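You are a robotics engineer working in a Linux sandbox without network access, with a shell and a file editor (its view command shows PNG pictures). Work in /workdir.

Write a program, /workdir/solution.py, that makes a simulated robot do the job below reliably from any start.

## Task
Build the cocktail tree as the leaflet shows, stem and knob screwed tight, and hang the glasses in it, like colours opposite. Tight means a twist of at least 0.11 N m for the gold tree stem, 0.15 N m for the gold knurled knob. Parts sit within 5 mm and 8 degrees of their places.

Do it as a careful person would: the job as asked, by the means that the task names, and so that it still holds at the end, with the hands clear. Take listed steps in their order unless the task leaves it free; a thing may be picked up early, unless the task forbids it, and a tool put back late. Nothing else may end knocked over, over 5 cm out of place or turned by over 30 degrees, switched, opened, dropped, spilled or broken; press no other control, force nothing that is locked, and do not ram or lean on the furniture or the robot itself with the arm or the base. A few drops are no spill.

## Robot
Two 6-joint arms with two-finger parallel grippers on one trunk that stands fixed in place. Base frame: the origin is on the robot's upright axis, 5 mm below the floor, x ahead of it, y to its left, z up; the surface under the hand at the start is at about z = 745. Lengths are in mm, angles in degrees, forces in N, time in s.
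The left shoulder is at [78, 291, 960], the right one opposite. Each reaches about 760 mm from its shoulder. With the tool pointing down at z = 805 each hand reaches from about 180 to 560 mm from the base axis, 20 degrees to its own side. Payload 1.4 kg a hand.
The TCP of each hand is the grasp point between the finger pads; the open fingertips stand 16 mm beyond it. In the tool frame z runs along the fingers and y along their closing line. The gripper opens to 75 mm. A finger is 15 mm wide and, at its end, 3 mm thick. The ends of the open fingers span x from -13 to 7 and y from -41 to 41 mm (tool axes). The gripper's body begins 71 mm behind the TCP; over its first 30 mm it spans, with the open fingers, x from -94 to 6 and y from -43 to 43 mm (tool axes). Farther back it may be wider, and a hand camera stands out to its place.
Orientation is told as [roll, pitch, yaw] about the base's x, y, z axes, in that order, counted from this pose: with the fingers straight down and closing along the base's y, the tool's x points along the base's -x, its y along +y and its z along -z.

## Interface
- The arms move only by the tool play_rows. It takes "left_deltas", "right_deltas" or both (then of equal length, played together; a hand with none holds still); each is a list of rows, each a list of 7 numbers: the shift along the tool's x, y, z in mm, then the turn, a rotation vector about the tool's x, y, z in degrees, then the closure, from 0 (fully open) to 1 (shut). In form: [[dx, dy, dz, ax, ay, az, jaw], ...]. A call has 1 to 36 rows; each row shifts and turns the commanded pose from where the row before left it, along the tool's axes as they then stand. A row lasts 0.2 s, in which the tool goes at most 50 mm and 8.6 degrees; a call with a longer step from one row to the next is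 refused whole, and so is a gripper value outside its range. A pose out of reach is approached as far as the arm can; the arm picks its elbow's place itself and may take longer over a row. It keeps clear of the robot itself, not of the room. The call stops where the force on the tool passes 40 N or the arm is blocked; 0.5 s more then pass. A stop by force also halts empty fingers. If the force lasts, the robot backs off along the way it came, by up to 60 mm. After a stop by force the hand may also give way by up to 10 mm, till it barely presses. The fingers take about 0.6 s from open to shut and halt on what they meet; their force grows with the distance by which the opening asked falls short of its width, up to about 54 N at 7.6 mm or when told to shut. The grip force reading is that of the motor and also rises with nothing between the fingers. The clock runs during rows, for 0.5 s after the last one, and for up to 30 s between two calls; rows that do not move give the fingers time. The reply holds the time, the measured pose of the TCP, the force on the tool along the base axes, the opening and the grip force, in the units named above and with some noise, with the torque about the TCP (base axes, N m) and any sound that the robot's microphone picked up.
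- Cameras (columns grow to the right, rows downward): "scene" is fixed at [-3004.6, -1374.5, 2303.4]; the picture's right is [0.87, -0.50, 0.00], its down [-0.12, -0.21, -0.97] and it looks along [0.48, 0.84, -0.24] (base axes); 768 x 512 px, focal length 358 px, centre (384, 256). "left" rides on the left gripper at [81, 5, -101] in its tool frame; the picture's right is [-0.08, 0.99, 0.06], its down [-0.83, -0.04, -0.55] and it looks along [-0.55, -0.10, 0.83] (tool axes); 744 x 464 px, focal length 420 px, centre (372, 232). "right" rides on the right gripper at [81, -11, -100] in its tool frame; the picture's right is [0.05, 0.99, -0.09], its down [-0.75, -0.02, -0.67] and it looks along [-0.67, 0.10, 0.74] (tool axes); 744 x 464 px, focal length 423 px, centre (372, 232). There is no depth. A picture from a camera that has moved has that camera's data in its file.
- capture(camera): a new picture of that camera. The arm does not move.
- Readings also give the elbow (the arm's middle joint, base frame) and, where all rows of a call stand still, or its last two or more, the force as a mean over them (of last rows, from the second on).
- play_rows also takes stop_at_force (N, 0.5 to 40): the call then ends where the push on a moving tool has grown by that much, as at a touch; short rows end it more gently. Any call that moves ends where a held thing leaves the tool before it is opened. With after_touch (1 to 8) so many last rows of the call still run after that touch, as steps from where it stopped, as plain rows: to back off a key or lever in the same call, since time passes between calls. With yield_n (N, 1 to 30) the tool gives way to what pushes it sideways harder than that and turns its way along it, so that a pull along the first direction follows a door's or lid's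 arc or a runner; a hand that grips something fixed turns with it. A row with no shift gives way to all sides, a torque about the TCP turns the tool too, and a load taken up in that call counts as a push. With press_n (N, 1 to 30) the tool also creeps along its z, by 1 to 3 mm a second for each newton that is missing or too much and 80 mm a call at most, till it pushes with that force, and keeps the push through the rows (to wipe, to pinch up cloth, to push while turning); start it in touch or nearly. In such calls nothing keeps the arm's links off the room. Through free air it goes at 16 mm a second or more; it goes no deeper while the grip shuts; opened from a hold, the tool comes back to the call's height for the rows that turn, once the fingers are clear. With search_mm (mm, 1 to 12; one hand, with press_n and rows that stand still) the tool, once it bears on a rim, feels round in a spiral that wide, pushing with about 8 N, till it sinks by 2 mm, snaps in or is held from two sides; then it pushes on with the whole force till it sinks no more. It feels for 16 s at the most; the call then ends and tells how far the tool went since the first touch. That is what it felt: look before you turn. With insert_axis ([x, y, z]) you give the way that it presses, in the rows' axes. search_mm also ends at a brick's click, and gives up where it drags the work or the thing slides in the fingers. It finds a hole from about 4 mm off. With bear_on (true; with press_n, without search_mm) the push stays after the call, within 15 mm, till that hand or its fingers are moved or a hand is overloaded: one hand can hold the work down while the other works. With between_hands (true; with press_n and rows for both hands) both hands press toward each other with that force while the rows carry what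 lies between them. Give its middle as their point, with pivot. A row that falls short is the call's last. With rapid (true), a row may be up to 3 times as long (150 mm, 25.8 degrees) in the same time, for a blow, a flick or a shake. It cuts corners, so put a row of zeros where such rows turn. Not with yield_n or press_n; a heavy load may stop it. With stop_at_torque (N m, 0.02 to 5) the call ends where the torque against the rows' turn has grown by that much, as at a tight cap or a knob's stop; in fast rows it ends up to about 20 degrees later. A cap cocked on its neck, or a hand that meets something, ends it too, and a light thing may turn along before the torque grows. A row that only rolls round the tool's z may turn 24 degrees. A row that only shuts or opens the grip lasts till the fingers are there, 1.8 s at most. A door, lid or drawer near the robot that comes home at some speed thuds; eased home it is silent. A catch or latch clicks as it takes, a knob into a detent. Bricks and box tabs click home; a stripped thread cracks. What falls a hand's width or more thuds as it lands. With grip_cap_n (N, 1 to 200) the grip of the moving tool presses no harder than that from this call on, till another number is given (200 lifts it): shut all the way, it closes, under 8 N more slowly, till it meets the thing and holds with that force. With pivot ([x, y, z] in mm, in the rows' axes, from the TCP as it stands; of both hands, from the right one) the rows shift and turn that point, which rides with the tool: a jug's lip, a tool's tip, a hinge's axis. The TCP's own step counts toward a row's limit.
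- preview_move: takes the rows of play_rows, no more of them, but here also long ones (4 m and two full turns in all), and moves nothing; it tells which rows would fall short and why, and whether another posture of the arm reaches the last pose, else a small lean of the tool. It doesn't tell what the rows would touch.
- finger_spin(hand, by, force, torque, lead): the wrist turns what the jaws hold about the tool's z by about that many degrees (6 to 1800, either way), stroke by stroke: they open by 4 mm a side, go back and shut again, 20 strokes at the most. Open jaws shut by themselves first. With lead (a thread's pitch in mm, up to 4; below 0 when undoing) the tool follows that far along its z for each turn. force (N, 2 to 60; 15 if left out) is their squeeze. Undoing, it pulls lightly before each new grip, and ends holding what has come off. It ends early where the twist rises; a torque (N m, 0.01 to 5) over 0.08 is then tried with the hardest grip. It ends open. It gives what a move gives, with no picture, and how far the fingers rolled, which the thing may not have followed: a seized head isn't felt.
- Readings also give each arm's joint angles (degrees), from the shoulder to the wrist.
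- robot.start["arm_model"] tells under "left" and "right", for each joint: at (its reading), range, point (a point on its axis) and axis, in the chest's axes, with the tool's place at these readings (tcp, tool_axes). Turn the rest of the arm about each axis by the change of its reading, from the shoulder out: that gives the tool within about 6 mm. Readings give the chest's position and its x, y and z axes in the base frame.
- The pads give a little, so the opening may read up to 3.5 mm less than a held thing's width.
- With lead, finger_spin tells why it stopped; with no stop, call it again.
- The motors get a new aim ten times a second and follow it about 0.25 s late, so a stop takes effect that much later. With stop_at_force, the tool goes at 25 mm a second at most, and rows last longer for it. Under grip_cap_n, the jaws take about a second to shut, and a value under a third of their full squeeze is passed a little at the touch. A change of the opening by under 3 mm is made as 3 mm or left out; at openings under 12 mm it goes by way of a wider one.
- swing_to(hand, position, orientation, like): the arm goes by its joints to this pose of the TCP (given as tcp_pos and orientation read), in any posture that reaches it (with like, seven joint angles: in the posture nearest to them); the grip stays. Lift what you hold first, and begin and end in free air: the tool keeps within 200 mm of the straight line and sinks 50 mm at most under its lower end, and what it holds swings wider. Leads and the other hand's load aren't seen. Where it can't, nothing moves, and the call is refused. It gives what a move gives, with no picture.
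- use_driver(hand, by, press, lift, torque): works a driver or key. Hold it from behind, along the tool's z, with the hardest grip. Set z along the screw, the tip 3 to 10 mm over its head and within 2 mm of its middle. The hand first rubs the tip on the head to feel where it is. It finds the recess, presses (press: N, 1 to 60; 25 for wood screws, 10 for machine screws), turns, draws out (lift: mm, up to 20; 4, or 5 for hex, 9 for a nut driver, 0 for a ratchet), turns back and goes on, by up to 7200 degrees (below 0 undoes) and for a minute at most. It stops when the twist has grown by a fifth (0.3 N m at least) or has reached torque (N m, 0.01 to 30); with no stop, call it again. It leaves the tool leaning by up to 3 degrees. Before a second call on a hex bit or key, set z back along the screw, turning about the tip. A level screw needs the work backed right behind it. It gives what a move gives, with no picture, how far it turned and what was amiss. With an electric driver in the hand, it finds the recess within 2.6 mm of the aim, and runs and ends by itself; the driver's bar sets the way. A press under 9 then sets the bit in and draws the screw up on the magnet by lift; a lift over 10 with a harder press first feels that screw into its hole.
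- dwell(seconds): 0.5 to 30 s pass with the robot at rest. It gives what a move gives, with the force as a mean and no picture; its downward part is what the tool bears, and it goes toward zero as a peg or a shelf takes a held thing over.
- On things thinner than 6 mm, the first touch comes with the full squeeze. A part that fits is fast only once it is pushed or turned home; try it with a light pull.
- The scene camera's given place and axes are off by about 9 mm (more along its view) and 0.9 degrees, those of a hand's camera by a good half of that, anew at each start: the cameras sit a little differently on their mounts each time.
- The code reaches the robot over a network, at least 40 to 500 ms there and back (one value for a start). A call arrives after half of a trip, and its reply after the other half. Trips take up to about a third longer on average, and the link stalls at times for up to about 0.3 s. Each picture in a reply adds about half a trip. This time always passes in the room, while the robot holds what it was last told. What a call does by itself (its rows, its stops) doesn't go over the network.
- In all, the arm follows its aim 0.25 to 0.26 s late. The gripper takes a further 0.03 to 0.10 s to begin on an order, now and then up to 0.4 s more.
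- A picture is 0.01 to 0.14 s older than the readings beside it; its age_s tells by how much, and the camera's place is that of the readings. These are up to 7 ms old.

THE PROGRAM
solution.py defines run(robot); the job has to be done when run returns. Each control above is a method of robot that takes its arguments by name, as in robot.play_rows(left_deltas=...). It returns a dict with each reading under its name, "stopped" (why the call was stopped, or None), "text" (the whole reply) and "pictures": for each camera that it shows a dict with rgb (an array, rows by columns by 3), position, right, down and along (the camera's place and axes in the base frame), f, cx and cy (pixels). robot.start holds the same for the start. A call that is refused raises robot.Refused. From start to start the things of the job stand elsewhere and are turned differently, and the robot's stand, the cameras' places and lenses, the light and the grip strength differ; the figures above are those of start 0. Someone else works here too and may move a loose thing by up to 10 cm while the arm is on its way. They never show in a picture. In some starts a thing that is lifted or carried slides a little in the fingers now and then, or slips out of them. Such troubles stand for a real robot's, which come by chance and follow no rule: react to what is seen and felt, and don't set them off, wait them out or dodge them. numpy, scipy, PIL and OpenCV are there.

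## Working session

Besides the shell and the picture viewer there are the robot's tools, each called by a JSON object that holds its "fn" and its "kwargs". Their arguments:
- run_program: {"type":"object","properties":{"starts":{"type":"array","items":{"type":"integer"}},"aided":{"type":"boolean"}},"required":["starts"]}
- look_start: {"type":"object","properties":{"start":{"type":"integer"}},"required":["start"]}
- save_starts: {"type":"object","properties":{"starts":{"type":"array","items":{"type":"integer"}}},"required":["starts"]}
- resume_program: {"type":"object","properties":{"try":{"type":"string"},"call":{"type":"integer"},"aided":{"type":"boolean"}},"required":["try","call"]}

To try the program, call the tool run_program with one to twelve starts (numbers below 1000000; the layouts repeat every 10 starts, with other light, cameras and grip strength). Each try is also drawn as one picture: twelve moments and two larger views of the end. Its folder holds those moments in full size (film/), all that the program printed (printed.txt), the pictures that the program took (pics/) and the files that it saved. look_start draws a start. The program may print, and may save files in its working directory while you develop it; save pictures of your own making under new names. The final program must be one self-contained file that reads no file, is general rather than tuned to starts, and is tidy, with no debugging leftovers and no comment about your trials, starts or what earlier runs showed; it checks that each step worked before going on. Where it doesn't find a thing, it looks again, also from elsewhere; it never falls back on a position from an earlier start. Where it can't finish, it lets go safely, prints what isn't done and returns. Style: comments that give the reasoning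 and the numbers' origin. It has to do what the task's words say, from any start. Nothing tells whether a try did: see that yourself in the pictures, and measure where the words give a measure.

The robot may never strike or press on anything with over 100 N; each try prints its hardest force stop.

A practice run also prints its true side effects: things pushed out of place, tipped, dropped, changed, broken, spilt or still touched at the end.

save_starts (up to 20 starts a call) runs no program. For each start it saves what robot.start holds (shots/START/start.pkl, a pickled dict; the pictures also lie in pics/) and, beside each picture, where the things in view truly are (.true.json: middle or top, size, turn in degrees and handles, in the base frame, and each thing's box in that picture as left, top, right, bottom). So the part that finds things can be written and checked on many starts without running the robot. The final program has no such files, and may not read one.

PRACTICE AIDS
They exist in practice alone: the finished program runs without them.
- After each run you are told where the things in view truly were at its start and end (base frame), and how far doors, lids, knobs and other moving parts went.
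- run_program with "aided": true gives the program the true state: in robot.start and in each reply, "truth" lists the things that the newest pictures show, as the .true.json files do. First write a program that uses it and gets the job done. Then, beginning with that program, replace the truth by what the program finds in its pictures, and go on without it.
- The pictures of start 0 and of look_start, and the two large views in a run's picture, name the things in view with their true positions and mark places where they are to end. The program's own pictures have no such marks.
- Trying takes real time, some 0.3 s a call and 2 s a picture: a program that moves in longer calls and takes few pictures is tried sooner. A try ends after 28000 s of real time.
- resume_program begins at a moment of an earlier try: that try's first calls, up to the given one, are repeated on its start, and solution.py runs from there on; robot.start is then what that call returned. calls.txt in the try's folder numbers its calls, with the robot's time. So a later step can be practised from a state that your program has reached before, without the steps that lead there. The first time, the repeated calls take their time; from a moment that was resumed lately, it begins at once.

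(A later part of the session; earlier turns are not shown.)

```bash
cd /workdir; wc -l src/*.py | tail -5; cut -c1-190 runs/017_start6/dev.txt | tail -n +18 | head -34; grep -E '##|>>' runs/017_start34/dev.txt | cut -c1-330 | head -32; grep -E '##|>>' runs/017_start15/dev.txt | cut -c1-150
```

```text
   210 src/g_motion.py
   240 src/h_plan.py
   200 src/i_handling.py
   294 src/j_build.py
  2004 total
[13 31] >> look_anew branch[329.2 594.3 760.8]
[14 34] play_rows l 6 [-139.3   47.4    6.2    0.3    0.2   10.1] 0.0  -> [290.2 575.8 892.5] [-1.  -5.4 21.4] F [-4.8 -4.8 -2.5] w 75.0 0.1 
[15 34] PIC 8 l 0.8s 3 NEW bran[457.3 729.8 750.1]
[15 34] >> look_anew branch[457.3 729.8 750.1]
[16 37] play_rows l 6 [-154.4   37.2   32.7   -3.3  -12.1  -19.2] 0.0  -> [415.2 686.1 886.8] [ -1.5 -17.6  40.7] F [-4.9 -5.9 -1.9] w 75.0 0.0 
[17 37] PIC 9 l 0.1s 1 
[17 37] >> fetch stem[267.2 280.5 764.2]   
[17 37] >> pick left stem[267.2 280.5 764.2] 
[18 42] play_rows l 15 [339.9  81.2  89.3  12.5  36.  -84.9] 0.4  -> [271.9 296.1 814.1] [ -1.7  37.  118. ] F [-2.1  0.   2.4] w 45.0 0.0 
[19 42] PIC 10 l 0.2s 1 
[20 44] play_rows l 3 [-2.6  8.  30.  -0.7  0.3 -0.5] 0.52  -> [270.4 279.2 789. ] [ -0.6  37.4 118.6] F [-1.5 -1.4  2. ] w 36.0 0.1 
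[21 45] play_rows l 1 [ 1.5 -1.7  2.   0.1  0.  -0.1] 0.52  -> [272.  277.8 787.5] [ -0.4  37.4 118.8] F [-1.3  1.2  0.5] w 36.0 0.1 
[22 46] play_rows l 3 [ 0.2  0.3 21.5 -0.1  0.1  0. ] 0.52  -> [281.1 266.  770.6] [ -0.9  37.4 118.5] F [-0.4  1.3  2.6] w 36.0 0.1 
[23 47] play_rows l 1 [-1.1  2.4 -0.9 -0.5  0.1 -0.2] 0.52  -> [277.2 264.7 770.6] [ -0.1  37.6 118.7] F [-2.4 -0.6  1.5] w 36.0 0.1 
[24 48] play_rows l 1 [-0.5 -1.7 -0.4  0.2 -0.1 -0.1] 0.52  -> [277.2 265.7 771. ] [  0.2  37.6 119.1] F [ 0.2 -0.3 -0.1] w 36.0 0.2 
[25 49] play_rows l 1 [-0.  -1.2  0.5  0.3 -0.1  0.3] 0.52  -> [277.7 266.  770.9] [  0.   37.7 118.9] F [-0.8 -1.6  1.1] w 36.0 0.1 
[26 50] play_rows l 2 [0. 0. 0. 0. 0. 0.] 1.0 {'grip_cap_n': 200} -> [278.5 266.2 770.9] [ -0.3  37.7 118.7] F [-0.1  0.5  0.3] w 30.6 59.6 
[27 51] play_rows l 1 [0. 0. 0. 0. 0. 0.] 0.4  -> [278.5 266.  770.9] [ -0.4  37.7 118.6] F [ 0.2 -0.3  0.1] w 44.6 0.0 
[28 53] play_rows l 4 [  0.9  -2.3 -38.    0.5  -0.2   0.1] 0.4  -> [268.6 286.9 801.1] [ -0.6  37.6 119. ] F [ 0.9 -0.4 -1.6] w 44.6 0.0 
[28 53] ## TROUBLE the fingers did not close properly on the stem
[28 53] CHECKPOINT 
[28 53] >> fetch stem[267.  280.5 762.8]   
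[28 53] >> pick left stem[267.  280.5 762.8] 
[29 55] play_rows l 3 [ -0.6  -2.6 -12.8  -0.1  -0.5   0.7] 0.4  -> [268.  294.9 810.7] [ -1.2  37.2 118.3] F [ 0.1 -0.2 -0.6] w 44.6 0.0 
[30 55] PIC 11 l 0.2s 1 stem[-5.8 -3.5 -0.   0.  -0.  -1.9] s0.97/0.65
[31 56] play_rows l 2 [ 0.3  8.3 28.1 -1.3 -0.2  1.2] 0.52  -> [271.1 279.2 789.7] [ -1.7  36.8 116.2] F [ 0.3  2.  -0.8] w 35.6 0.0 
[32 57] play_rows l 1 [ 1.2  3.   2.5 -0.6  0.3 -0.4] 0.52  -> [268.1 273.9 788.8] [ -0.4  36.9 116.8] F [-1.7 -0.9  2.3] w 35.6 0.0 
[33 58] play_rows l 3 [-1.3 -1.  21.7  0.1  0.4  0. ] 0.52  -> [275.5 264.6 770.2] [ -0.8  37.2 116.6] F [-0.3  2.   3.9] w 35.6 0.0 
[34 59] play_rows l 1 [ 0.7  1.3 -0.1 -0.1  0.1 -0.1] 0.52  -> [273.7 264.  769.7] [ -0.5  37.2 116.8] F [ 0.2  1.  -0.8] w 35.6 0.0 
[35 60] play_rows l 1 [ 1.3 -0.6 -0.3  0.   0.1  0. ] 0.52  -> [274.6 262.6 771. ] [ -0.6  37.2 116.7] F [ 0.   1.1 -1.3] w 35.6 0.2 
[36 62] play_rows l 2 [0. 0. 0. 0. 0. 0.] 1.0 {'grip_cap_n': 200} -> [274.7 263.4 771. ] [ -0.7  37.3 116.7] F [-1.1  0.2  0. ] w 30.9 60.4 
[37 63] play_rows l 1 [0. 0. 0. 0. 0. 0.] 0.4  -> [274.2 263.1 771. ] [ -0.3  37.3 116.9] F [-0.3  0.1  0.7] w 44.9 0.1 
[38 64] play_rows l 4 [  0.8  -2.  -37.8   0.4  -0.2   0. ] 0.4  -> [266.1 282.2 801.3] [ -0.3  37.4 117. ] F [ 0.4 -2.4 -0.2] w 44.9 0.0 
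[38 64] ## TROUBLE the fingers did not close properly on the stem
[10 27] >> look_anew foot[466.1 163.1 761.3]
[13 35] >> look_anew branch[491.7 427.2 757.7]
[15 38] >> look_anew branch[452.7 588.9 761.2]
[17 42] >> draw_foot
[34 67] >> draw_foot
[49 88] >> draw_foot
[66 110] >> draw_foot
[84 134] >> draw_foot
[104 159] >> set_aside knob[468.1  31.4 752.4]
[104 159] >> fetch knob[468.1  31.4 752.4]   
[104 159] >> pick left knob[468.1  31.4 752.4] 
[115 172] >> put_down left stop[228.8  60.5 752.3][0.5 0.9 0. ] 
[123 184] >> fetch stem[608.1 274.  758.8]   
[123 184] >> pick left stem[608.1 274.  758.8] 
[132 199] >> put_down left stop[300.  520.  740.5][0. 0. 1.] 
[142 215] >> pick left stem[300.3 523.1 818.9] 
[161 248] ## press ('stem', 0) [ 0.  -0.1 13.   0.3  0. ] -> [-1.3 -1.8  5.8  0.5  0.4] True
[198 358] ## T 61.0/-0.02 [[(853, -140)] [-113]]
[208 366] ## T 60.4/0.01 59.3/0.06 58.5/0.02 57.2/0.05 [[(853, -140)] [-113]] 56.2/0.05 55.1/0.03 54.1/0.08 53.4/0.02 [[(853, -140)] [-113]]
[212 370] ## T 53.2/0.03 [[(853, -140)] [-113]] 53.2/0.04 [[(853, -140)] [-113]]
[227 382] ## T 53.7/-0.01 54.6/0.0 55.3/-0.06 56.3/-0.02 [[(853, -140)] [-113]] 57.6/-0.02 58.3/-0.06 59.5/-0.07 60.1/0.0 [[(853, -140)] [-113]] 61.2/-0.05 62.3/0.01 63.5/0.02 64.3/-0.09 [[(853, -140)] [-113]]
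[247 397] ## T 62.9/0.02 60.7/-0.03 59.0/-0.01 56.9/0.06 [[(853, -140)] [-113]] 54.9/0.06 52.9/0.02 51.0/0.04 49.1/0.03 [[(853, -140)] [-113]] 47.3/0.01 45.3/0.0 43.0/0.06 41.0/0.0 [[(853, -140)] [-113]] 39.2/0.06 37.4/0.02 35.2/0.05 33.4/0.03 [[(853, -140)] [-113]]
[251 401] >> fetch hub[323.5   6.7 757.3]   
[251 401] >> pick left hub[323.5   6.7 757.3] 
[267 432] ## press ('hub', 0) [-0.5  0.3 38.5  0.8  0.3] -> [ 0.4  0.2 -0.1  1.   0.1] True
[272 436] >> fetch knob[236.7  79.4 756.3]   
[272 436] >> pick left knob[236.7  79.4 756.3] 
[281 454] >> put_down left stop[260.   40.  744.5][0. 0. 1.] 
[281 454] ## TROUBLE the left arm finds no free way
[281 454] ## Traceback (most recent call last):
[281 454] ## [('stem', 0), ('hub', 0)]
[11 26] >> look_anew branch[576.1 185.4 746. ]
[13 30] >> look_anew pink glass[ 585.6 -516.9  777.5]
[16 36] >> draw_foot
[34 62] >> set_aside knob[ 587.6 -162.8  752.6]
[34 62] >> fetch knob[ 587.6 -162.8  752.6]   
[34 62] >> pick right knob[ 587.6 -162.8  752.6] 
[44 75] >> put_down right stop[220.   57.5 752.4][0. 1. 0.] 
[53 87] >> set_aside branch[617.2  30.9 745.6]
[53 87] >> fetch branch[617.2  30.9 745.6]   
[53 87] ## TROUBLE there is no way to handle the branch
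[53 87] >> set_aside branch[617.2  30.9 745.6]
[53 87] >> fetch branch[617.2  30.9 745.6]   
[53 87] ## TROUBLE there is no way to handle the branch
[53 87] ## []
```

```bash
cd /workdir; wc -l src/*.py dev/*.py solution.py; cat src/a_base.py src/b_shape.py src/c_parts.py
```

```text
   101 src/a_base.py
   113 src/b_shape.py
    86 src/c_parts.py
   166 src/d_vision.py
   154 src/e_arm.py
   440 src/f_world.py
   210 src/g_motion.py
   240 src/h_plan.py
   200 src/i_handling.py
   294 src/j_build.py
    42 dev/ba.py
     6 dev/build.py
    14 dev/col0.py
    16 dev/crop.py
    14 dev/dbg.py
    44 dev/drv.py
    31 dev/errfit.py
    75 dev/har.py
    25 dev/hues.py
    49 dev/kin0.py
    25 dev/layouts.py
    11 dev/lm.py
    33 dev/meas.py
    47 dev/meas1.py
    48 dev/meas2.py
    16 dev/mont.py
     4 dev/ov.py
    21 dev/replay.py
    39 dev/sfm.py
     4 dev/show.py
  2002 dev/sol.py
    26 solution.py
  4596 total
"""Builds the cocktail tree and hangs the glasses in it.

Lengths are in mm and angles in degrees unless a name says otherwise. Poses are 4 x 4 matrices.
"""
import functools
import itertools

import cv2
import numpy as np
from scipy.sparse.csgraph import dijkstra
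from scipy.spatial import ConvexHull, cKDTree
from scipy.spatial.transform import Rotation

# ======================================================================================================
# Geometry
# ======================================================================================================

X, Y, Z = np.eye(3)
DEG = np.pi / 180
norm = np.linalg.norm


def unit(v):
    v = np.asarray(v, float)
    return v / (norm(v, axis=-1, keepdims=True) + 1e-12)


def rot(vector):
    """Rotation matrix of a rotation vector."""
    return cv2.Rodrigues(np.asarray(vector, float) * DEG)[0]


def rotvec(R):
    return Rotation.from_matrix(R[:3, :3]).as_rotvec() / DEG


def angle_between(a, b):
    return np.arccos(np.clip(unit(a) @ unit(b), -1, 1)) / DEG


def swing(a, b):
    """The smallest rotation that takes direction a to direction b."""
    axis = np.cross(a, b)
    if norm(axis) < 1e-9:
        axis = np.cross(a, X if abs(unit(a)[0]) < 0.9 else Y)
    return rot(unit(axis) * angle_between(a, b))


def pose(R=None, p=None):
    T = np.eye(4)
    if R is not None:
        T[:3, :3] = R[:3, :3]
    if p is not None:
        T[:3, 3] = p
    return T


def inv(T):
    return pose(T[:3, :3].T, -T[:3, :3].T @ T[:3, 3])


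def apply(T, points):
    return np.asarray(points, float) @ T[:3, :3].T + T[:3, 3]


def shifted(T, by):
    return pose(T, T[:3, 3] + by)


def nudged(T, step):
    """T shifted by step[:3] and turned about its own origin by step[3:], both in its parent's axes."""
    return pose(rot(step[3:6]) @ T[:3, :3], T[:3, 3] + step[:3])


def step_between(A, B):
    """The step for which nudged(A, step) is B."""
    return np.r_[B[:3, 3] - A[:3, 3], rotvec(B[:3, :3] @ A[:3, :3].T)]


def step_map(R, lever=(0, 0, 0)):
    """6 x 6 matrix that re-expresses a step through R and refers it to a point `lever` away."""
    M = np.zeros((6, 6))
    M[:3, :3] = M[3:, 3:] = R[:3, :3]
    M[:3, 3:] = np.cross(R[:3, :3].T, lever).T * DEG
    return M


def spread(shift, turn):
    """Covariance of a step from standard deviations (numbers or triples)."""
    return np.diag(np.r_[np.broadcast_to(shift, 3), np.broadcast_to(turn, 3)].astype(float) ** 2)


def circle(count, phase=0.0):
    a = (np.arange(count) + phase) * 2 * np.pi / count
    return np.c_[np.cos(a), np.sin(a), np.zeros(count)]


def box(xs, ys, zs):
    return np.array(list(itertools.product(xs, ys, zs)), float)


# ======================================================================================================
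# Shapes
# ======================================================================================================

GOLD, WALNUT, MARBLE, BEECH, PINK, PURPLE, BLACK = range(7)


class Shape:
    """A rigid body as convex pieces (for hiding and clearance) and as edges (for fitting to pictures)."""

    def __init__(self, spacing=2.0, is_round=False):
        self.spacing, self.is_round = spacing, is_round
        self.corners, self.faces, self.colours, self.cones = [], [], [], []
        self.creases = np.zeros((0, 13))  # point, tangent, the two face normals, colour

    def add_piece(self, corners, colour):
        faces = ConvexHull(corners).equations
        _, first = np.unique(faces.round(4) + 0.0, axis=0, return_index=True)
        self.corners.append(np.asarray(corners, float))
        self.faces.append(faces[first])
        self.colours.append(colour)
        self.planes = np.vstack(self.faces).astype(np.float32)
        self.starts = np.cumsum([0] + [len(f) for f in self.faces[:-1]])
        self.points = np.vstack(self.corners)
        self.middle = (self.points.min(0) + self.points.max(0)) / 2
        self.radius = norm(self.points - self.middle, axis=1).max()
        return self

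    def add_crease(self, points, tangent, first, second, colour):
        columns = [np.broadcast_to(c, points.shape) for c in (points, tangent, first, second)]
        self.creases = np.vstack([self.creases, np.hstack(columns + [np.full((len(points), 1), colour)])])

    def add_line(self, a, b, first, second, colour):
        count = max(1, int(norm(b - a) / self.spacing))
        self.add_crease(a + np.outer((np.arange(count) + 0.5) / count, b - a), unit(b - a), first, second, colour)

    def add_solid(self, corners, colour):
        """A convex solid with flat faces."""
        faces = self.add_piece(corners, colour).faces[-1]
        on = abs(corners @ faces[:, :3].T + faces[:, 3]) < 1e-3
        for i, j in itertools.combinations(range(len(faces)), 2):
            ends = corners[on[:, i] & on[:, j]]
            if len(ends) == 2:
                self.add_line(*ends, faces[i, :3], faces[j, :3], colour)
        return self

    def add_turned(self, profile, colour, bore=0.0, at=(0.0, 0.0, 0.0)):
        """A solid of revolution about z: (radius, z) from bottom to top, with flat ends and an optional bore."""
        self.axis = at = np.array(at)
        loop = np.array([(bore, profile[0][1]), *profile, (bore, profile[-1][1])], float)
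        ahead = np.roll(loop, -1, axis=0)
        normals = unit((ahead - loop)[:, ::-1] * [1, -1])
        for (r, z), (r1, z1), before, after in zip(loop, ahead, np.roll(normals, 1, axis=0), normals):
            if r > 0 and before[0] * after[1] - before[1] * after[0] > 0:  # only convex creases show reliably
                out = circle(int(np.clip(2 * np.pi * r / self.spacing, 10, 140)))
                self.add_crease(at + out * r + Z * z, np.cross(Z, out), out * before[0] + Z * before[1],
                                out * after[0] + Z * after[1], colour)
            if r > 0 and z1 != z:
                count = max(1, int(np.hypot(r1 - r, z1 - z) / self.spacing))
                for t in (np.arange(count) + 0.5) / count:
                    self.cones.append((r + t * (r1 - r), z + t * (z1 - z), *after, colour))
            if z1 > z and not bore:
                out = circle(32 if r > 40 else 16 if r > 15 else 10)
                self.add_piece(at + np.vstack([out * r + Z * z, out * r1 + Z * z1]), colour)
        if bore:
            for pair in zip(circle(16), circle(16, 1)):
                self.add_piece(at + np.array([out * r + Z * z for out in pair for r, z in loop]), colour)
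        return self

    def add_hole(self, rim, normal, colour):
        """The rim of a hole (its corners, anticlockwise about the normal) in a flat face."""
        for a, b in zip(rim, np.roll(rim, -1, axis=0)):
            self.add_line(a, b, normal, unit(np.cross(normal, b - a)), colour)
        return self

    def entry(self, eye, points):
        """Where the ray from eye through each point enters the body, as a share of the way (inf: it misses)."""
        height = (self.planes[:, :3] @ eye + self.planes[:, 3] + 0.25).astype(np.float32)[:, None]
        rate = self.planes[:, :3] @ (points - eye).T.astype(np.float32)
        share = -height / (rate + np.float32(1e-9))
        enter = np.maximum.reduceat(np.where(rate < 0, share, 0), self.starts)
        leave = np.minimum.reduceat(np.where(rate < 0, np.inf, share), self.starts)
        return np.where(enter < leave, enter, np.inf).min(0)

    def distance(self, points):
        """Distance of points from the body; a little short near edges, negative inside."""
        height = self.planes[:, :3] @ points.T.astype(np.float32) + self.planes[:, 3:]
        return np.maximum.reduceat(height, self.starts).min(0)

    def edges(self, eye):
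        """Edge samples that face the eye: point, tangent, outward direction, colour, whether it is a contour."""
        c = self.creases
        sight = unit(eye - c[:, :3])
        first, second = (sight * c[:, 6:9]).sum(1), (sight * c[:, 9:12]).sum(1)
        contour = (first > 0) != (second > 0)
        # A crease between two visible faces shows only if it is sharp and neither face is seen edge on.
        keep = contour | (np.minimum(first, second) > 0.15) & ((c[:, 6:9] * c[:, 9:12]).sum(1) < 0.3)
        rows = [np.c_[c[:, :6], c[:, 6:9] + c[:, 9:12], c[:, 12], contour][keep]]
        if self.cones:
            r, z, nr, nz, colour = np.array(self.cones).T
            ex, ey, ez = eye - self.axis
            cosine = (nr * r + nz * (z - ez)) / (nr * np.hypot(ex, ey) + 1e-9)
            for side in (-1, 1):
                a = np.arctan2(ey, ex) + side * np.arccos(np.clip(cosine, -1, 1))
                out = np.c_[np.cos(a), np.sin(a), 0 * a]
                vectors = [out * u[:, None] + np.outer(v, Z) for u, v in ((r, z), (-nz, nr), (nr, nz))]
                vectors[0] += self.axis
                rows.append(np.c_[np.hstack(vectors), colour, np.ones(len(a))][abs(cosine) < 1])
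        rows = np.vstack(rows)
        rows = rows[self.entry(eye, rows[:, :3]) > 1]
        return rows[:, :3], rows[:, 3:6], rows[:, 6:9], rows[:, 9].astype(int), rows[:, 10] > 0


# ======================================================================================================
# The parts. Their measures come from outlines fitted to close pictures taken from several sides.
# Each part's origin is the middle of the face that it sits on in the finished tree, with z up.
# ======================================================================================================

BOSS_TOP, FOOT_STUD_TOP = 28.0, 41.0
COLLAR_TOP, STEM_LENGTH = 121.0, 156.0
HUB_HEIGHT, SOCKET_RADIUS = 26.0, 17.5
PEG_LENGTH, RING_MIDDLE = 20.0, np.array([82.5, 0.0, 14.0])
GLASS_SINKS = 26.0  # the glass's shoulder meets the ring this far above its base


class Kind:
    """A sort of thing: its shape, how many there are, and the (rotation, height) in which it rests on a plane."""

    def __init__(self, name, shape, count, rests, period=360):
        self.name, self.shape, self.count, self.rests, self.period = name, shape, count, rests, period
        self.colour = shape.colours[0]
        self.cell = 2.0 if shape.radius < 35 else 2.5 if shape.radius < 85 else 6.0
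        low, high = shape.points.min(0), shape.points.max(0)
        grid = box(*[np.arange(a + self.cell / 2, b, self.cell) for a, b in zip(low, high)])
        depth = -shape.distance(grid)
        self.bulk = grid[(depth > 0) & (depth < 1.6 * self.cell)]  # enough points to draw its silhouette
        both = np.vstack([shape.points, self.bulk[:0 if self.cell > 3 else None]])
        self.skin = both[np.unique(both // 11, axis=0, return_index=True)[1]]  # and to keep it clear of others


def make_kinds():
    upright, lying = (np.eye(3), 0.0), rot(90 * Y)
    foot = Shape(2.5, True).add_turned([(90, 0), (90, 22.5), (88.6, 24)], MARBLE)
    foot.add_turned([(21.8, 24), (21.8, BOSS_TOP)], GOLD)
    foot.add_piece(np.vstack([circle(8) * 4 + Z * z for z in (BOSS_TOP, FOOT_STUD_TOP)]), GOLD)
    stem = Shape(2.0, True).add_turned([(20, 0), (20, 3.6), (11.1, 15.8), (11.1, 109), (18, 117), (18, COLLAR_TOP),
                                        (5, COLLAR_TOP), (5, 144.2), (2.8, 144.2), (2.8, STEM_LENGTH)], GOLD)
    knob = Shape(1.2, True).add_turned([(10.7, 0), (10.7, 3.7), (7.8, 8.1), (7.8, 14), (11.1, 18.1), (11.1, 36.1),
                                        (6.5, 43), (1.7, 45)], GOLD)
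    hub = Shape(2.0).add_solid(box((-28, 28), (-28, 28), (0, HUB_HEIGHT)), WALNUT)
    for z, up in ((HUB_HEIGHT, 1), (0, -1)):
        hub.add_hole(circle(16)[::up] * 5.7 + Z * z, Z * up, WALNUT)
        for out in circle(4):
            hub.add_hole(circle(4, 0.5)[::up] * 5.4 * 2 ** 0.5 + out * SOCKET_RADIUS + Z * z, Z * up, WALNUT)
    branch = Shape(2.0).add_turned([(26.6, 6), (26.6, 14)], GOLD, bore=21.4, at=RING_MIDDLE * X)
    branch.add_solid(box((-5, 58), (-5.5, 5.5), (0, 14)), GOLD)
    branch.add_solid(box((-5, 5), (-4.7, 4.7), (0.5 - PEG_LENGTH, 1)), GOLD)
    rest = Shape(5.0).add_solid(box((-125, 125), (-37, 37), (0, 24)), BEECH)
    # A branch rests on peg and ring (tilted by 14), level in the rest, on either side, on its back, or leaning.
    branch_rests = [(rot(14 * Y), 20.6), (np.eye(3), 23.0), (rot(180 * X), 14.0)]
    for side in (-1, 1):
        branch_rests += [(rot(-14.5 * Y) @ rot(90 * side * X), 6.6), (rot(-10 * Y) @ rot(40 * side * X), 17.0)]
    kinds = [Kind("foot", foot, 1, [upright]), Kind("branch rest", rest, 1, [upright], 180),
             Kind("hub", hub, 1, [upright, (lying, 28.0)], 90),
             Kind("stem", stem, 1, [upright, (rot(91 * Y), 20.0)]), Kind("branch", branch, 4, branch_rests),
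             Kind("knob", knob, 1, [upright, (lying, 11.1)])]
    for name, colour in (("pink glass", PINK), ("purple glass", PURPLE)):
        glass = Shape(2.5, True).add_turned([(16.3, 0), (20.3, 25.5), (28, 30), (28, 74)], colour)
        glass.add_hole(circle(48) * 25.8 + Z * 74, Z, colour)
        kinds.append(Kind(name, glass, 2, [upright, (lying, 28.0)]))
    return kinds


KINDS = FOOT, REST, HUB, STEM, BRANCH, KNOB, PINK_GLASS, PURPLE_GLASS = make_kinds()
GLASSES = PINK_GLASS, PURPLE_GLASS

# A finger is a blade: (z, x of its back edge, thickness of its front edge) in the tool frame, from pictures.
FINGER = [(16, -6, 2.2), (0, -19.9, 5.1), (-12.3, -28.5, 7.2), (-28, -43, 13.7), (-40, -61, 18.7), (-56, -100, 24)]
FINGER_FRONT = 6.2


@functools.lru_cache(maxsize=64)
def hand_shape(opening):
    hand = Shape(1.5)
    for side in (-1, 1):
        cuts = [np.array([[FINGER_FRONT, 0, z], [FINGER_FRONT, thick, z], [back, min(thick, 3), z], [back, 0, z]])
                for z, back, thick in FINGER]
        cuts = [(cut + Y * (opening / 2 + 0.4)) * [1, side, 1] for cut in cuts]
        for a, b in zip(cuts, cuts[1:]):
            hand.add_piece(np.vstack([a, b]), BLACK)
            if b[0, 2] >= -40:
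                hand.add_line(a[1], b[1], X, side * unit(np.cross(b[1] - a[1], a[2] - a[1])), BLACK)
            if b[0, 2] >= -28:
                hand.add_line(a[3], b[3], -side * Y, unit(np.cross(Y, b[3] - a[3])), BLACK)
        hand.add_line(cuts[0][0], cuts[0][3], -side * Y, Z, BLACK)
    half = max(43.0, opening / 2 + 24)
    return hand.add_piece(box((-100, 7), (-half, half), (-88, -55)), BLACK)
```

```bash
cd /workdir; cat src/d_vision.py src/e_arm.py
```

```text
# ======================================================================================================
# Pictures
# ======================================================================================================

# Each material's hue angle in the plane of (log R/G, log G/B) after white balance on the table: centre,
# half width, and the chroma from which it counts. Measured in hand-camera pictures under varied light.
HUES = {GOLD: (87, 25, 0.25), WALNUT: (29, 22, 0.10), MARBLE: (158, 42, 0.06), BEECH: (50, 13, 0.16),
        PINK: (-20, 23, 0.085), PURPLE: (-70, 26, 0.085)}


def ramp(value, middle, width):
    return np.clip((value - middle) / width + 0.5, 0, 1)


def sample(image, at):
    """Bilinear samples of an image at an array of pixel positions."""
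    at = at.astype(np.float32)
    return cv2.remap(image, at[..., 0], at[..., 1], cv2.INTER_LINEAR, borderMode=cv2.BORDER_REPLICATE)


class Picture:
    """A hand camera's picture, with a 0..1 map for each material. Poses here are in the camera's frame."""

    def __init__(self, data, whites):
        self.rgb, self.f = data["rgb"], data["f"]
        self.centre = np.array([data["cx"], data["cy"]]) - 0.5
        self.size = np.array(self.rgb.shape[1::-1])
        smooth = cv2.GaussianBlur(self.rgb.astype(np.float32), (0, 0), 0.9)
        red, green, blue = cv2.split(smooth)
        a, b = np.log((red + 6) / (green + 6)), np.log((green + 6) / (blue + 6))  # 6: tames the grain of dark pixels
        self.bright = cv2.max(red, cv2.max(green, blue))
        neutral = (self.bright < 246) & (green > 90) & (abs(a) < 0.22) & (abs(b) < 0.22)
        # The table is white, so most neutral pixels tell the camera's colour cast; `whites` keeps its history.
        if neutral.mean() > 0.25 or not whites:
            whites.append([np.median(c[neutral][::7]) if neutral.any() else 0.0 for c in (a, b)])
        white = np.median(whites, axis=0)
        self.chroma, hue = cv2.cartToPolar(a - float(white[0]), b - float(white[1]), angleInDegrees=True)
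        self.chroma -= float(norm(white)) * ramp(self.bright, 246, 8)  # clipped pixels have lost the cast
        self.maps = {}
        for colour, (middle, half, least) in HUES.items():
            off = abs(abs(hue - (middle + 180) % 360) - 180)
            self.maps[colour] = ramp(half - off, 0, 8) * ramp(self.chroma, least, least)
        # A flat gold face that mirrors a lamp is white, and whiter than the table.
        dimmest = cv2.min(red, cv2.min(green, blue))
        glare = ramp(dimmest, max(232.0, float(np.percentile(dimmest[::6, ::6], 92)) + 22), 10)
        self.maps[GOLD] = np.maximum(self.maps[GOLD], cv2.dilate(glare, np.ones((3, 3), np.uint8)))
        self.maps[BLACK] = ramp(-self.bright, -115, 130) * ramp(-self.chroma, -0.3, 0.2)
        # Shadows change brightness but not colour, so colour differences weigh more in locating an edge.
        self.tones = cv2.merge([(red + green + blue) / 3, 2 * (red - green), 2 * (green - blue)])

    def project(self, points):
        return points[..., :2] / np.maximum(points[..., 2:], 1.0) * self.f + self.centre

    def rays(self, pixels):
        xy = (np.asarray(pixels, float) - self.centre) / self.f
        return np.concatenate([xy, np.ones(xy.shape[:-1] + (1,))], axis=-1)

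    def inside(self, pixels, margin=0):
        return ((pixels >= margin) & (pixels <= self.size - 1 - margin)).all(-1)

    def paint(self, bodies, grow=0):
        """Mask of the pixels that the (shape, pose) bodies cover."""
        mask = np.zeros(self.rgb.shape[:2], np.uint8)
        for shape, M in bodies:
            for corners in shape.corners:
                points = apply(M, corners)
                if points[:, 2].min() > 4:
                    hull = cv2.convexHull((self.project(points) * 8).astype(np.int32))
                    cv2.fillConvexPoly(mask, hull, 1, shift=3)
        return cv2.dilate(mask, np.ones((2 * grow + 1,) * 2, np.uint8)) if grow else mask


class Outline:
    """The edges of a shape at pose M that a picture should show, given the other (shape, pose) bodies."""

    def __init__(self, picture, shape, M, others=()):
        back = inv(M)
        local, tangent, outward, colour, contour = shape.edges(back[:3, 3])
        points = apply(M, local)
        pixels = picture.project(points)
        across = np.cross(points, tangent @ M[:3, :3].T)  # normal of the plane through eye and edge
        length = norm(across, axis=1) / norm(points, axis=1)
        normal = unit(across[:, :2]) * np.sign((across * (outward @ M[:3, :3].T)).sum(1))[:, None]
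        beside = picture.rays(pixels + 3 * normal) * points[:, 2:]
        keep = picture.inside(pixels, 4) & (points[:, 2] > 20) & (length > 0.25)
        outer = contour & np.isinf(shape.entry(back[:3, 3], apply(back, beside)))
        outer |= contour & (colour != shape.colours[0]) & (norm(local[:, :2], axis=1) > 10)  # gold boss on marble
        self.whole = max(1, (outer & (length > 0.25)).sum())
        for other, N in others:
            if keep.any() and overlap_in_view(shape, M, other, N):
                there, index = inv(N), np.flatnonzero(keep)
                share = other.entry(there[:3, 3], apply(there, np.vstack([points[index], beside[index]])))
                share = share.reshape(2, -1)
                # An edge is lost behind another body, and also in front of one of the same material.
                keep[index] = (share.min(0) > 1) & ~(np.isfinite(share[1]) & (colour[index] == other.colours[0]))
        self.local, self.pixels, self.normal = local[keep], pixels[keep], normal[keep]
        self.colour, self.outer = colour[keep], outer[keep]

    def search(self, picture, reach):
        """Looks along each normal for the edge; returns its offset in pixels and a 0..1 strength."""
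        offsets = np.arange(-reach - 4, reach + 5)
        lines = self.pixels[:, None] + offsets[:, None] * self.normal[:, None]
        side = self.normal[:, None, ::-1] * [1, -1]
        tones = (sample(picture.tones, lines + side) + sample(picture.tones, lines - side)) / 2
        slope = norm(tones[:, 2:] - tones[:, :-2], axis=2)[:, 2:-2]
        before, here, after = slope[:, :-2], slope[:, 1:-1], slope[:, 2:]
        material = np.zeros(lines.shape[:2])
        for colour in set(self.colour):
            material[self.colour == colour] = sample(picture.maps[colour], lines[self.colour == colour])
        mean = (material[:, :-2] + material[:, 1:-1] + material[:, 2:]) / 3
        drop = np.clip(mean[:, :-6] - mean[:, 6:], 0, 1)  # the material inside, something else outside
        # Inner edges have no such test, so they count only once the fit is close.
        kind = np.where(self.outer[:, None], drop, 0.6 * (reach <= 3) * (here > 10))
        strength = kind * here / (here + 15) * ((here >= before) & (here > after))
        best = (strength * (1 - 0.4 * (offsets[4:-4] / reach) ** 2)).argmax(1)
        low, top, high, strength = (v[np.arange(len(best)), best] for v in (before, here, after, strength))
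        return best - reach + np.clip(0.5 * (high - low) / (2 * top - low - high + 1e-6), -0.5, 0.5), strength


def overlap_in_view(a, A, b, B):
    p, q = apply(A, a.middle), apply(B, b.middle)
    cones = np.arcsin(min(1, a.radius / norm(p))) + np.arcsin(min(1, b.radius / norm(q)))
    return angle_between(p, q) * DEG < cones


class Fit:
    """A shape's pose fitted to the edges in a picture, from a guess M with covariance `loose`."""

    def __init__(self, picture, shape, M, loose, others=(), reaches=(12, 8, 5, 3, 2), begin=None):
        self.M, self.support, self.count, self.share, self.merit = M if begin is None else begin, 0.0, 0, 0.0, 0.0
        stiff = np.zeros((7, 7))
        stiff[:6, :6] = np.linalg.inv(loose + 1e-6 * np.eye(6))
        stiff[6, 6] = 1 / 0.25 ** 2  # blur and sharpening move a whole outline in or out by about 0.25 px
        swell = 0.0
        for reach in reaches:
            outline = Outline(picture, shape, self.M, others)
            if outline.outer.sum() < 10:
                return
            offset, strength = outline.search(picture, reach)
            found = outline.pixels + offset[:, None] * outline.normal
            # Neighbouring samples share their errors, so at most one for each 6 px, and 60 in all, count fully.
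            cells = len(np.unique((outline.pixels // 6) @ [1, 1000]))
            worth = min(cells, 60) / len(offset)
            for scale in (0.6 * reach, 0.3 * reach, 0.25 * reach):
                points = apply(self.M, outline.local)
                miss = ((picture.project(points) - found) * outline.normal).sum(1) + swell * outline.outer
                pull = np.c_[outline.normal, -(outline.normal * points[:, :2]).sum(1) / points[:, 2]]
                pull *= picture.f / points[:, 2:]
                J = np.c_[pull, np.cross(points - self.M[:3, 3], pull) * DEG, outline.outer]
                weight = worth * ramp(strength, 0.25, 0.4) / (1 + (miss / scale) ** 2) ** 2 / (0.7 * scale) ** 2
                H, g = J.T @ (J * weight[:, None]), -J.T @ (miss * weight)
                step = np.linalg.solve(H + stiff, g - stiff @ np.r_[step_between(M, self.M), swell])
                self.M, swell = nudged(self.M, step), swell + step[6]
        # What the picture alone says about a step from self.M, with the swell eliminated.
        g = g - H @ step
        g[6] -= stiff[6, 6] * swell
        link = H[:6, 6] / (H[6, 6] + stiff[6, 6])
        self.information, self.gradient = H[:6, :6] - np.outer(link, H[6, :6]), g[:6] - link * g[6]
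        self.outline, self.found = outline, found
        self.agrees = (abs(miss) < 1.3) & (strength > 0.12)
        self.count = int(self.agrees[outline.outer].sum())
        self.support = self.count / outline.outer.sum()  # of the outline that should show
        self.share = self.count / outline.whole  # of the whole outline
        self.merit = self.count * self.support ** 2


# ======================================================================================================
# The arms: kinematics, and a model of how the true pose differs from the one that is read
# ======================================================================================================

# Link measures and joint ranges as in robot.start["arm_model"], without its fixed third joint.
SHOULDER_OUT, UPPER_ARM, FOREARM, FOREARM_BEND, WRIST, TOOL_LENGTH, TOOL_ASIDE = 20, 264, 252.24, 13.76, 74, 166.6, 44
JOINT_LOW, JOINT_HIGH = np.array([-148, -88, 2, -88, 2, -118.0]), np.array([173, 118, 175, 88, 178, 118.0])
USUAL_JOINTS = np.array([15, 25, 85, 60, 90, 0.0])
DOWN = np.diag([-1.0, 1.0, -1.0])  # the tool's axes at orientation [0, 0, 0]

# Standard deviations of the error model: shift and tilt of the arm's base, then for each joint its offset, its
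# sag under gravity (per N m), and its error growing with the angle and with its square (per 100 degrees).
ERROR_SPREAD = np.r_[7, 7, 7, 1, 1, 1.5, 1.5, 1.5, 2, 2, 2, 0, 0.15, 0.2, 0.8, 0.8, 0, [1.2] * 6, [0.5] * 6]

LINK = {name: Shape().add_piece(box(*spans), BLACK) for name, spans in {
    "upper arm": ((-45, 45), (-45, 45), (-40, 300)), "forearm": ((-75, 45), (-45, 45), (-40, 290)),
    "wrist": ((-95, 32), (-32, 32), (-70, 32)), "motor": ((-100, -12), (-32, 32), (-200, -85)),
    "camera": ((-20, 112), (-26, 26), (-135, -90))}.items()}


def frame(z, x):
    """Axes with the given z, and x as near to the given direction as can be."""
    z = unit(z)
    y = unit(np.cross(z, x))
    return np.stack([np.cross(y, z), y, np.broadcast_to(z, y.shape)], axis=-1)


def poses(R, p):
    T = np.zeros(np.broadcast_shapes(np.shape(R)[:-2], np.shape(p)[:-1]) + (4, 4))
    T[..., :3, :3], T[..., :3, 3], T[..., 3, 3] = R, p, 1
    return T


class Posture:
    """Forward kinematics for one set of joint angles or a stack of them."""

    def __init__(self, arm, joints):
        q = np.moveaxis(np.asarray(joints) * DEG, -1, 0)[..., None]
        out = np.cos(q[0]) * X - arm.side * np.sin(q[0]) * Y
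        across = np.cross(Z, out)

        def pitched(a):
            return np.sin(a) * out + np.cos(a) * Z

        self.shoulder = arm.base + SHOULDER_OUT * out
        self.elbow = self.shoulder + UPPER_ARM * pitched(q[1])
        self.wrist = self.elbow + FOREARM * pitched(q[1] + q[2] - FOREARM_BEND * DEG)
        self.ahead, self.under = pitched(q[1] + q[2] + q[3]), pitched(q[1] + q[2] + q[3] + np.pi / 2)
        self.knuckle = self.wrist + WRIST * self.ahead
        z = np.sin(q[4]) * self.ahead - arm.side * np.cos(q[4]) * across
        x = np.cos(q[5]) * self.under - arm.side * np.sin(q[5]) * np.cross(z, self.under)
        self.tool = poses(frame(z, x), self.knuckle + TOOL_LENGTH * z + TOOL_ASIDE * x)
        self.pivots = [arm.base, self.shoulder, self.elbow, self.wrist, self.knuckle, self.knuckle]
        self.axes = [-arm.side * Z, across, across, across, -arm.side * self.under, -arm.side * z]

    def gravity(self):
        """Rough torque (N m) of the links' weight on each joint; the sag that goes with it is estimated."""
        weights = [(14, (self.shoulder + self.elbow) / 2), (10, (self.elbow + self.wrist) / 2), (5, self.wrist),
                   (10, self.knuckle + 55 * self.tool[..., :3, 2])]
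        return np.stack([sum((np.cross(at - pivot, -Z * newton / 1000) * axis).sum(-1) for newton, at in weights[k:])
                         for k, pivot, axis in zip((0, 0, 1, 2, 3, 3), self.pivots, self.axes)], axis=-1)


class Arm:
    """One arm. `read` and `aim` are tool poses as the robot counts them; true_pose() corrects such a pose."""

    def __init__(self, name, start):
        self.name, self.side = name, 1 if name == "left" else -1
        self.base = np.array(start["chest position"]) + [60, 300 * self.side, 0]
        self.errors, self.wobble = np.zeros(len(ERROR_SPREAD)), np.zeros(6)
        self.note(start)
        self.aim, self.jaw = self.read, 1 - min(self.opening, 75) / 75
        self.lens = {key: start["pictures"][name][key] for key in ("f", "cx", "cy")}
        model = start["arm_model"][name]
        exact = pose(Rotation.from_matrix(np.array(model["tool_axes"]).T).as_matrix(), self.read[:3, 3])
        self.told_mount = inv(exact) @ camera_pose(start["pictures"][name])
        self.pictured_at, self.whites, self.held = self.joints(self.read), [], None

    def note(self, reply):
        turn = Rotation.from_euler("xyz", reply[self.name + "_orientation"], degrees=True).as_matrix()
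        self.read = pose(turn @ DOWN, reply[self.name + "_tcp_pos"])
        self.opening, self.force = reply[self.name + "_width"], np.array(reply[self.name + "_contact_force"])

    def joints(self, T):
        """Inverse kinematics, elbow up, for one tool pose or a stack; NaN where it is out of reach."""
        x, z = T[..., :3, 0], T[..., :3, 2]
        knuckle = T[..., :3, 3] - TOOL_LENGTH * z - TOOL_ASIDE * x - self.base
        out = unit(knuckle * [1, 1, 0])
        pitch = (np.arctan2((z * out).sum(-1), z[..., 2]) + 0.5) % (2 * np.pi) - 0.5
        under = np.cos(pitch)[..., None] * out - np.sin(pitch)[..., None] * Z
        r = (knuckle * out).sum(-1) - SHOULDER_OUT - WRIST * np.sin(pitch)
        h = knuckle[..., 2] - WRIST * np.cos(pitch)
        cosine = (r * r + h * h - UPPER_ARM ** 2 - FOREARM ** 2) / (2 * UPPER_ARM * FOREARM)
        bend = np.arccos(np.where(abs(cosine) <= 1.002, np.clip(cosine, -1, 1), np.nan))
        lift = np.arctan2(r, h) - np.arctan2(FOREARM * np.sin(bend), UPPER_ARM + FOREARM * np.cos(bend))
        bend = bend + FOREARM_BEND * DEG
        aside = np.arcsin(np.clip((z * np.cross(Z, out)).sum(-1), -1, 1))
        roll = np.arctan2((np.cross(under, x) * z).sum(-1), (under * x).sum(-1))
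        return np.stack([-self.side * np.arctan2(out[..., 1], out[..., 0]), lift, bend, pitch - lift - bend,
                         np.pi / 2 + self.side * aside, -self.side * roll], axis=-1) / DEG

    def error_terms(self, q):
        away = (q - USUAL_JOINTS) / 100
        return np.stack([np.ones_like(q), Posture(self, q).gravity(), away, away ** 2], axis=-2)

    def joint_errors(self, q):
        return (self.error_terms(q) * self.errors[5:].reshape(4, 6)).sum(-2)

    def base_error(self):
        return pose(rot([*self.errors[3:5], 0]), self.base + self.errors[:3]) @ pose(p=-self.base)

    def true_pose(self, read):
        q = self.joints(read)
        return nudged(self.base_error() @ Posture(self, q + self.joint_errors(q)).tool, self.wobble)

    def joints_for(self, T):
        """The joint readings at which the tool truly is at T (one pose or a stack)."""
        T = poses(rot(-self.wobble[3:]) @ T[..., :3, :3], T[..., :3, 3] - self.wobble[:3])
        true = self.joints(inv(self.base_error()) @ T)
        return true - self.joint_errors(true - self.errors[5:11])

    def locate(self, size):
        """The true tool pose and its derivative by the estimator's state."""
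        q = self.joints(self.read)
        posture, T = Posture(self, q + self.joint_errors(q)), self.true_pose(self.read)
        by_joint = np.array([np.r_[np.cross(axis, posture.tool[:3, 3] - pivot) * DEG, axis]
                             for pivot, axis in zip(posture.pivots, posture.axes)]).T
        J = np.zeros((6, size))
        J[:, self.slots] = np.hstack([step_map(np.eye(3), T[:3, 3] - self.base)[:, :5],
                                      *(by_joint * term for term in self.error_terms(q)), np.eye(6)])
        return T, J

    def correct(self, step):
        self.errors, self.wobble = self.errors + step[:-6], self.wobble + step[-6:]

    @property
    def T(self):
        return self.true_pose(self.read)

    def bodies(self):
        """The arm as (shape, pose) bodies, to tell what it hides from the other camera."""
        p, T = Posture(self, self.joints(self.read)), self.T
        ahead = [np.cross(p.axes[1], b - a) for a, b in ((p.shoulder, p.elbow), (p.elbow, p.wrist))]
        return [(hand_shape(round(self.opening)), T), (LINK["motor"], T), (LINK["camera"], T),
                (LINK["wrist"], pose(frame(p.ahead, p.under), p.knuckle)),
                (LINK["upper arm"], pose(frame(p.elbow - p.shoulder, ahead[0]), p.shoulder)),
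                (LINK["forearm"], pose(frame(p.wrist - p.elbow, ahead[1]), p.elbow))]


def camera_pose(data):
    axes = np.array([data["right"], data["down"], data["along"]]).T
    return pose(Rotation.from_matrix(axes).as_matrix(), data["position"])
```

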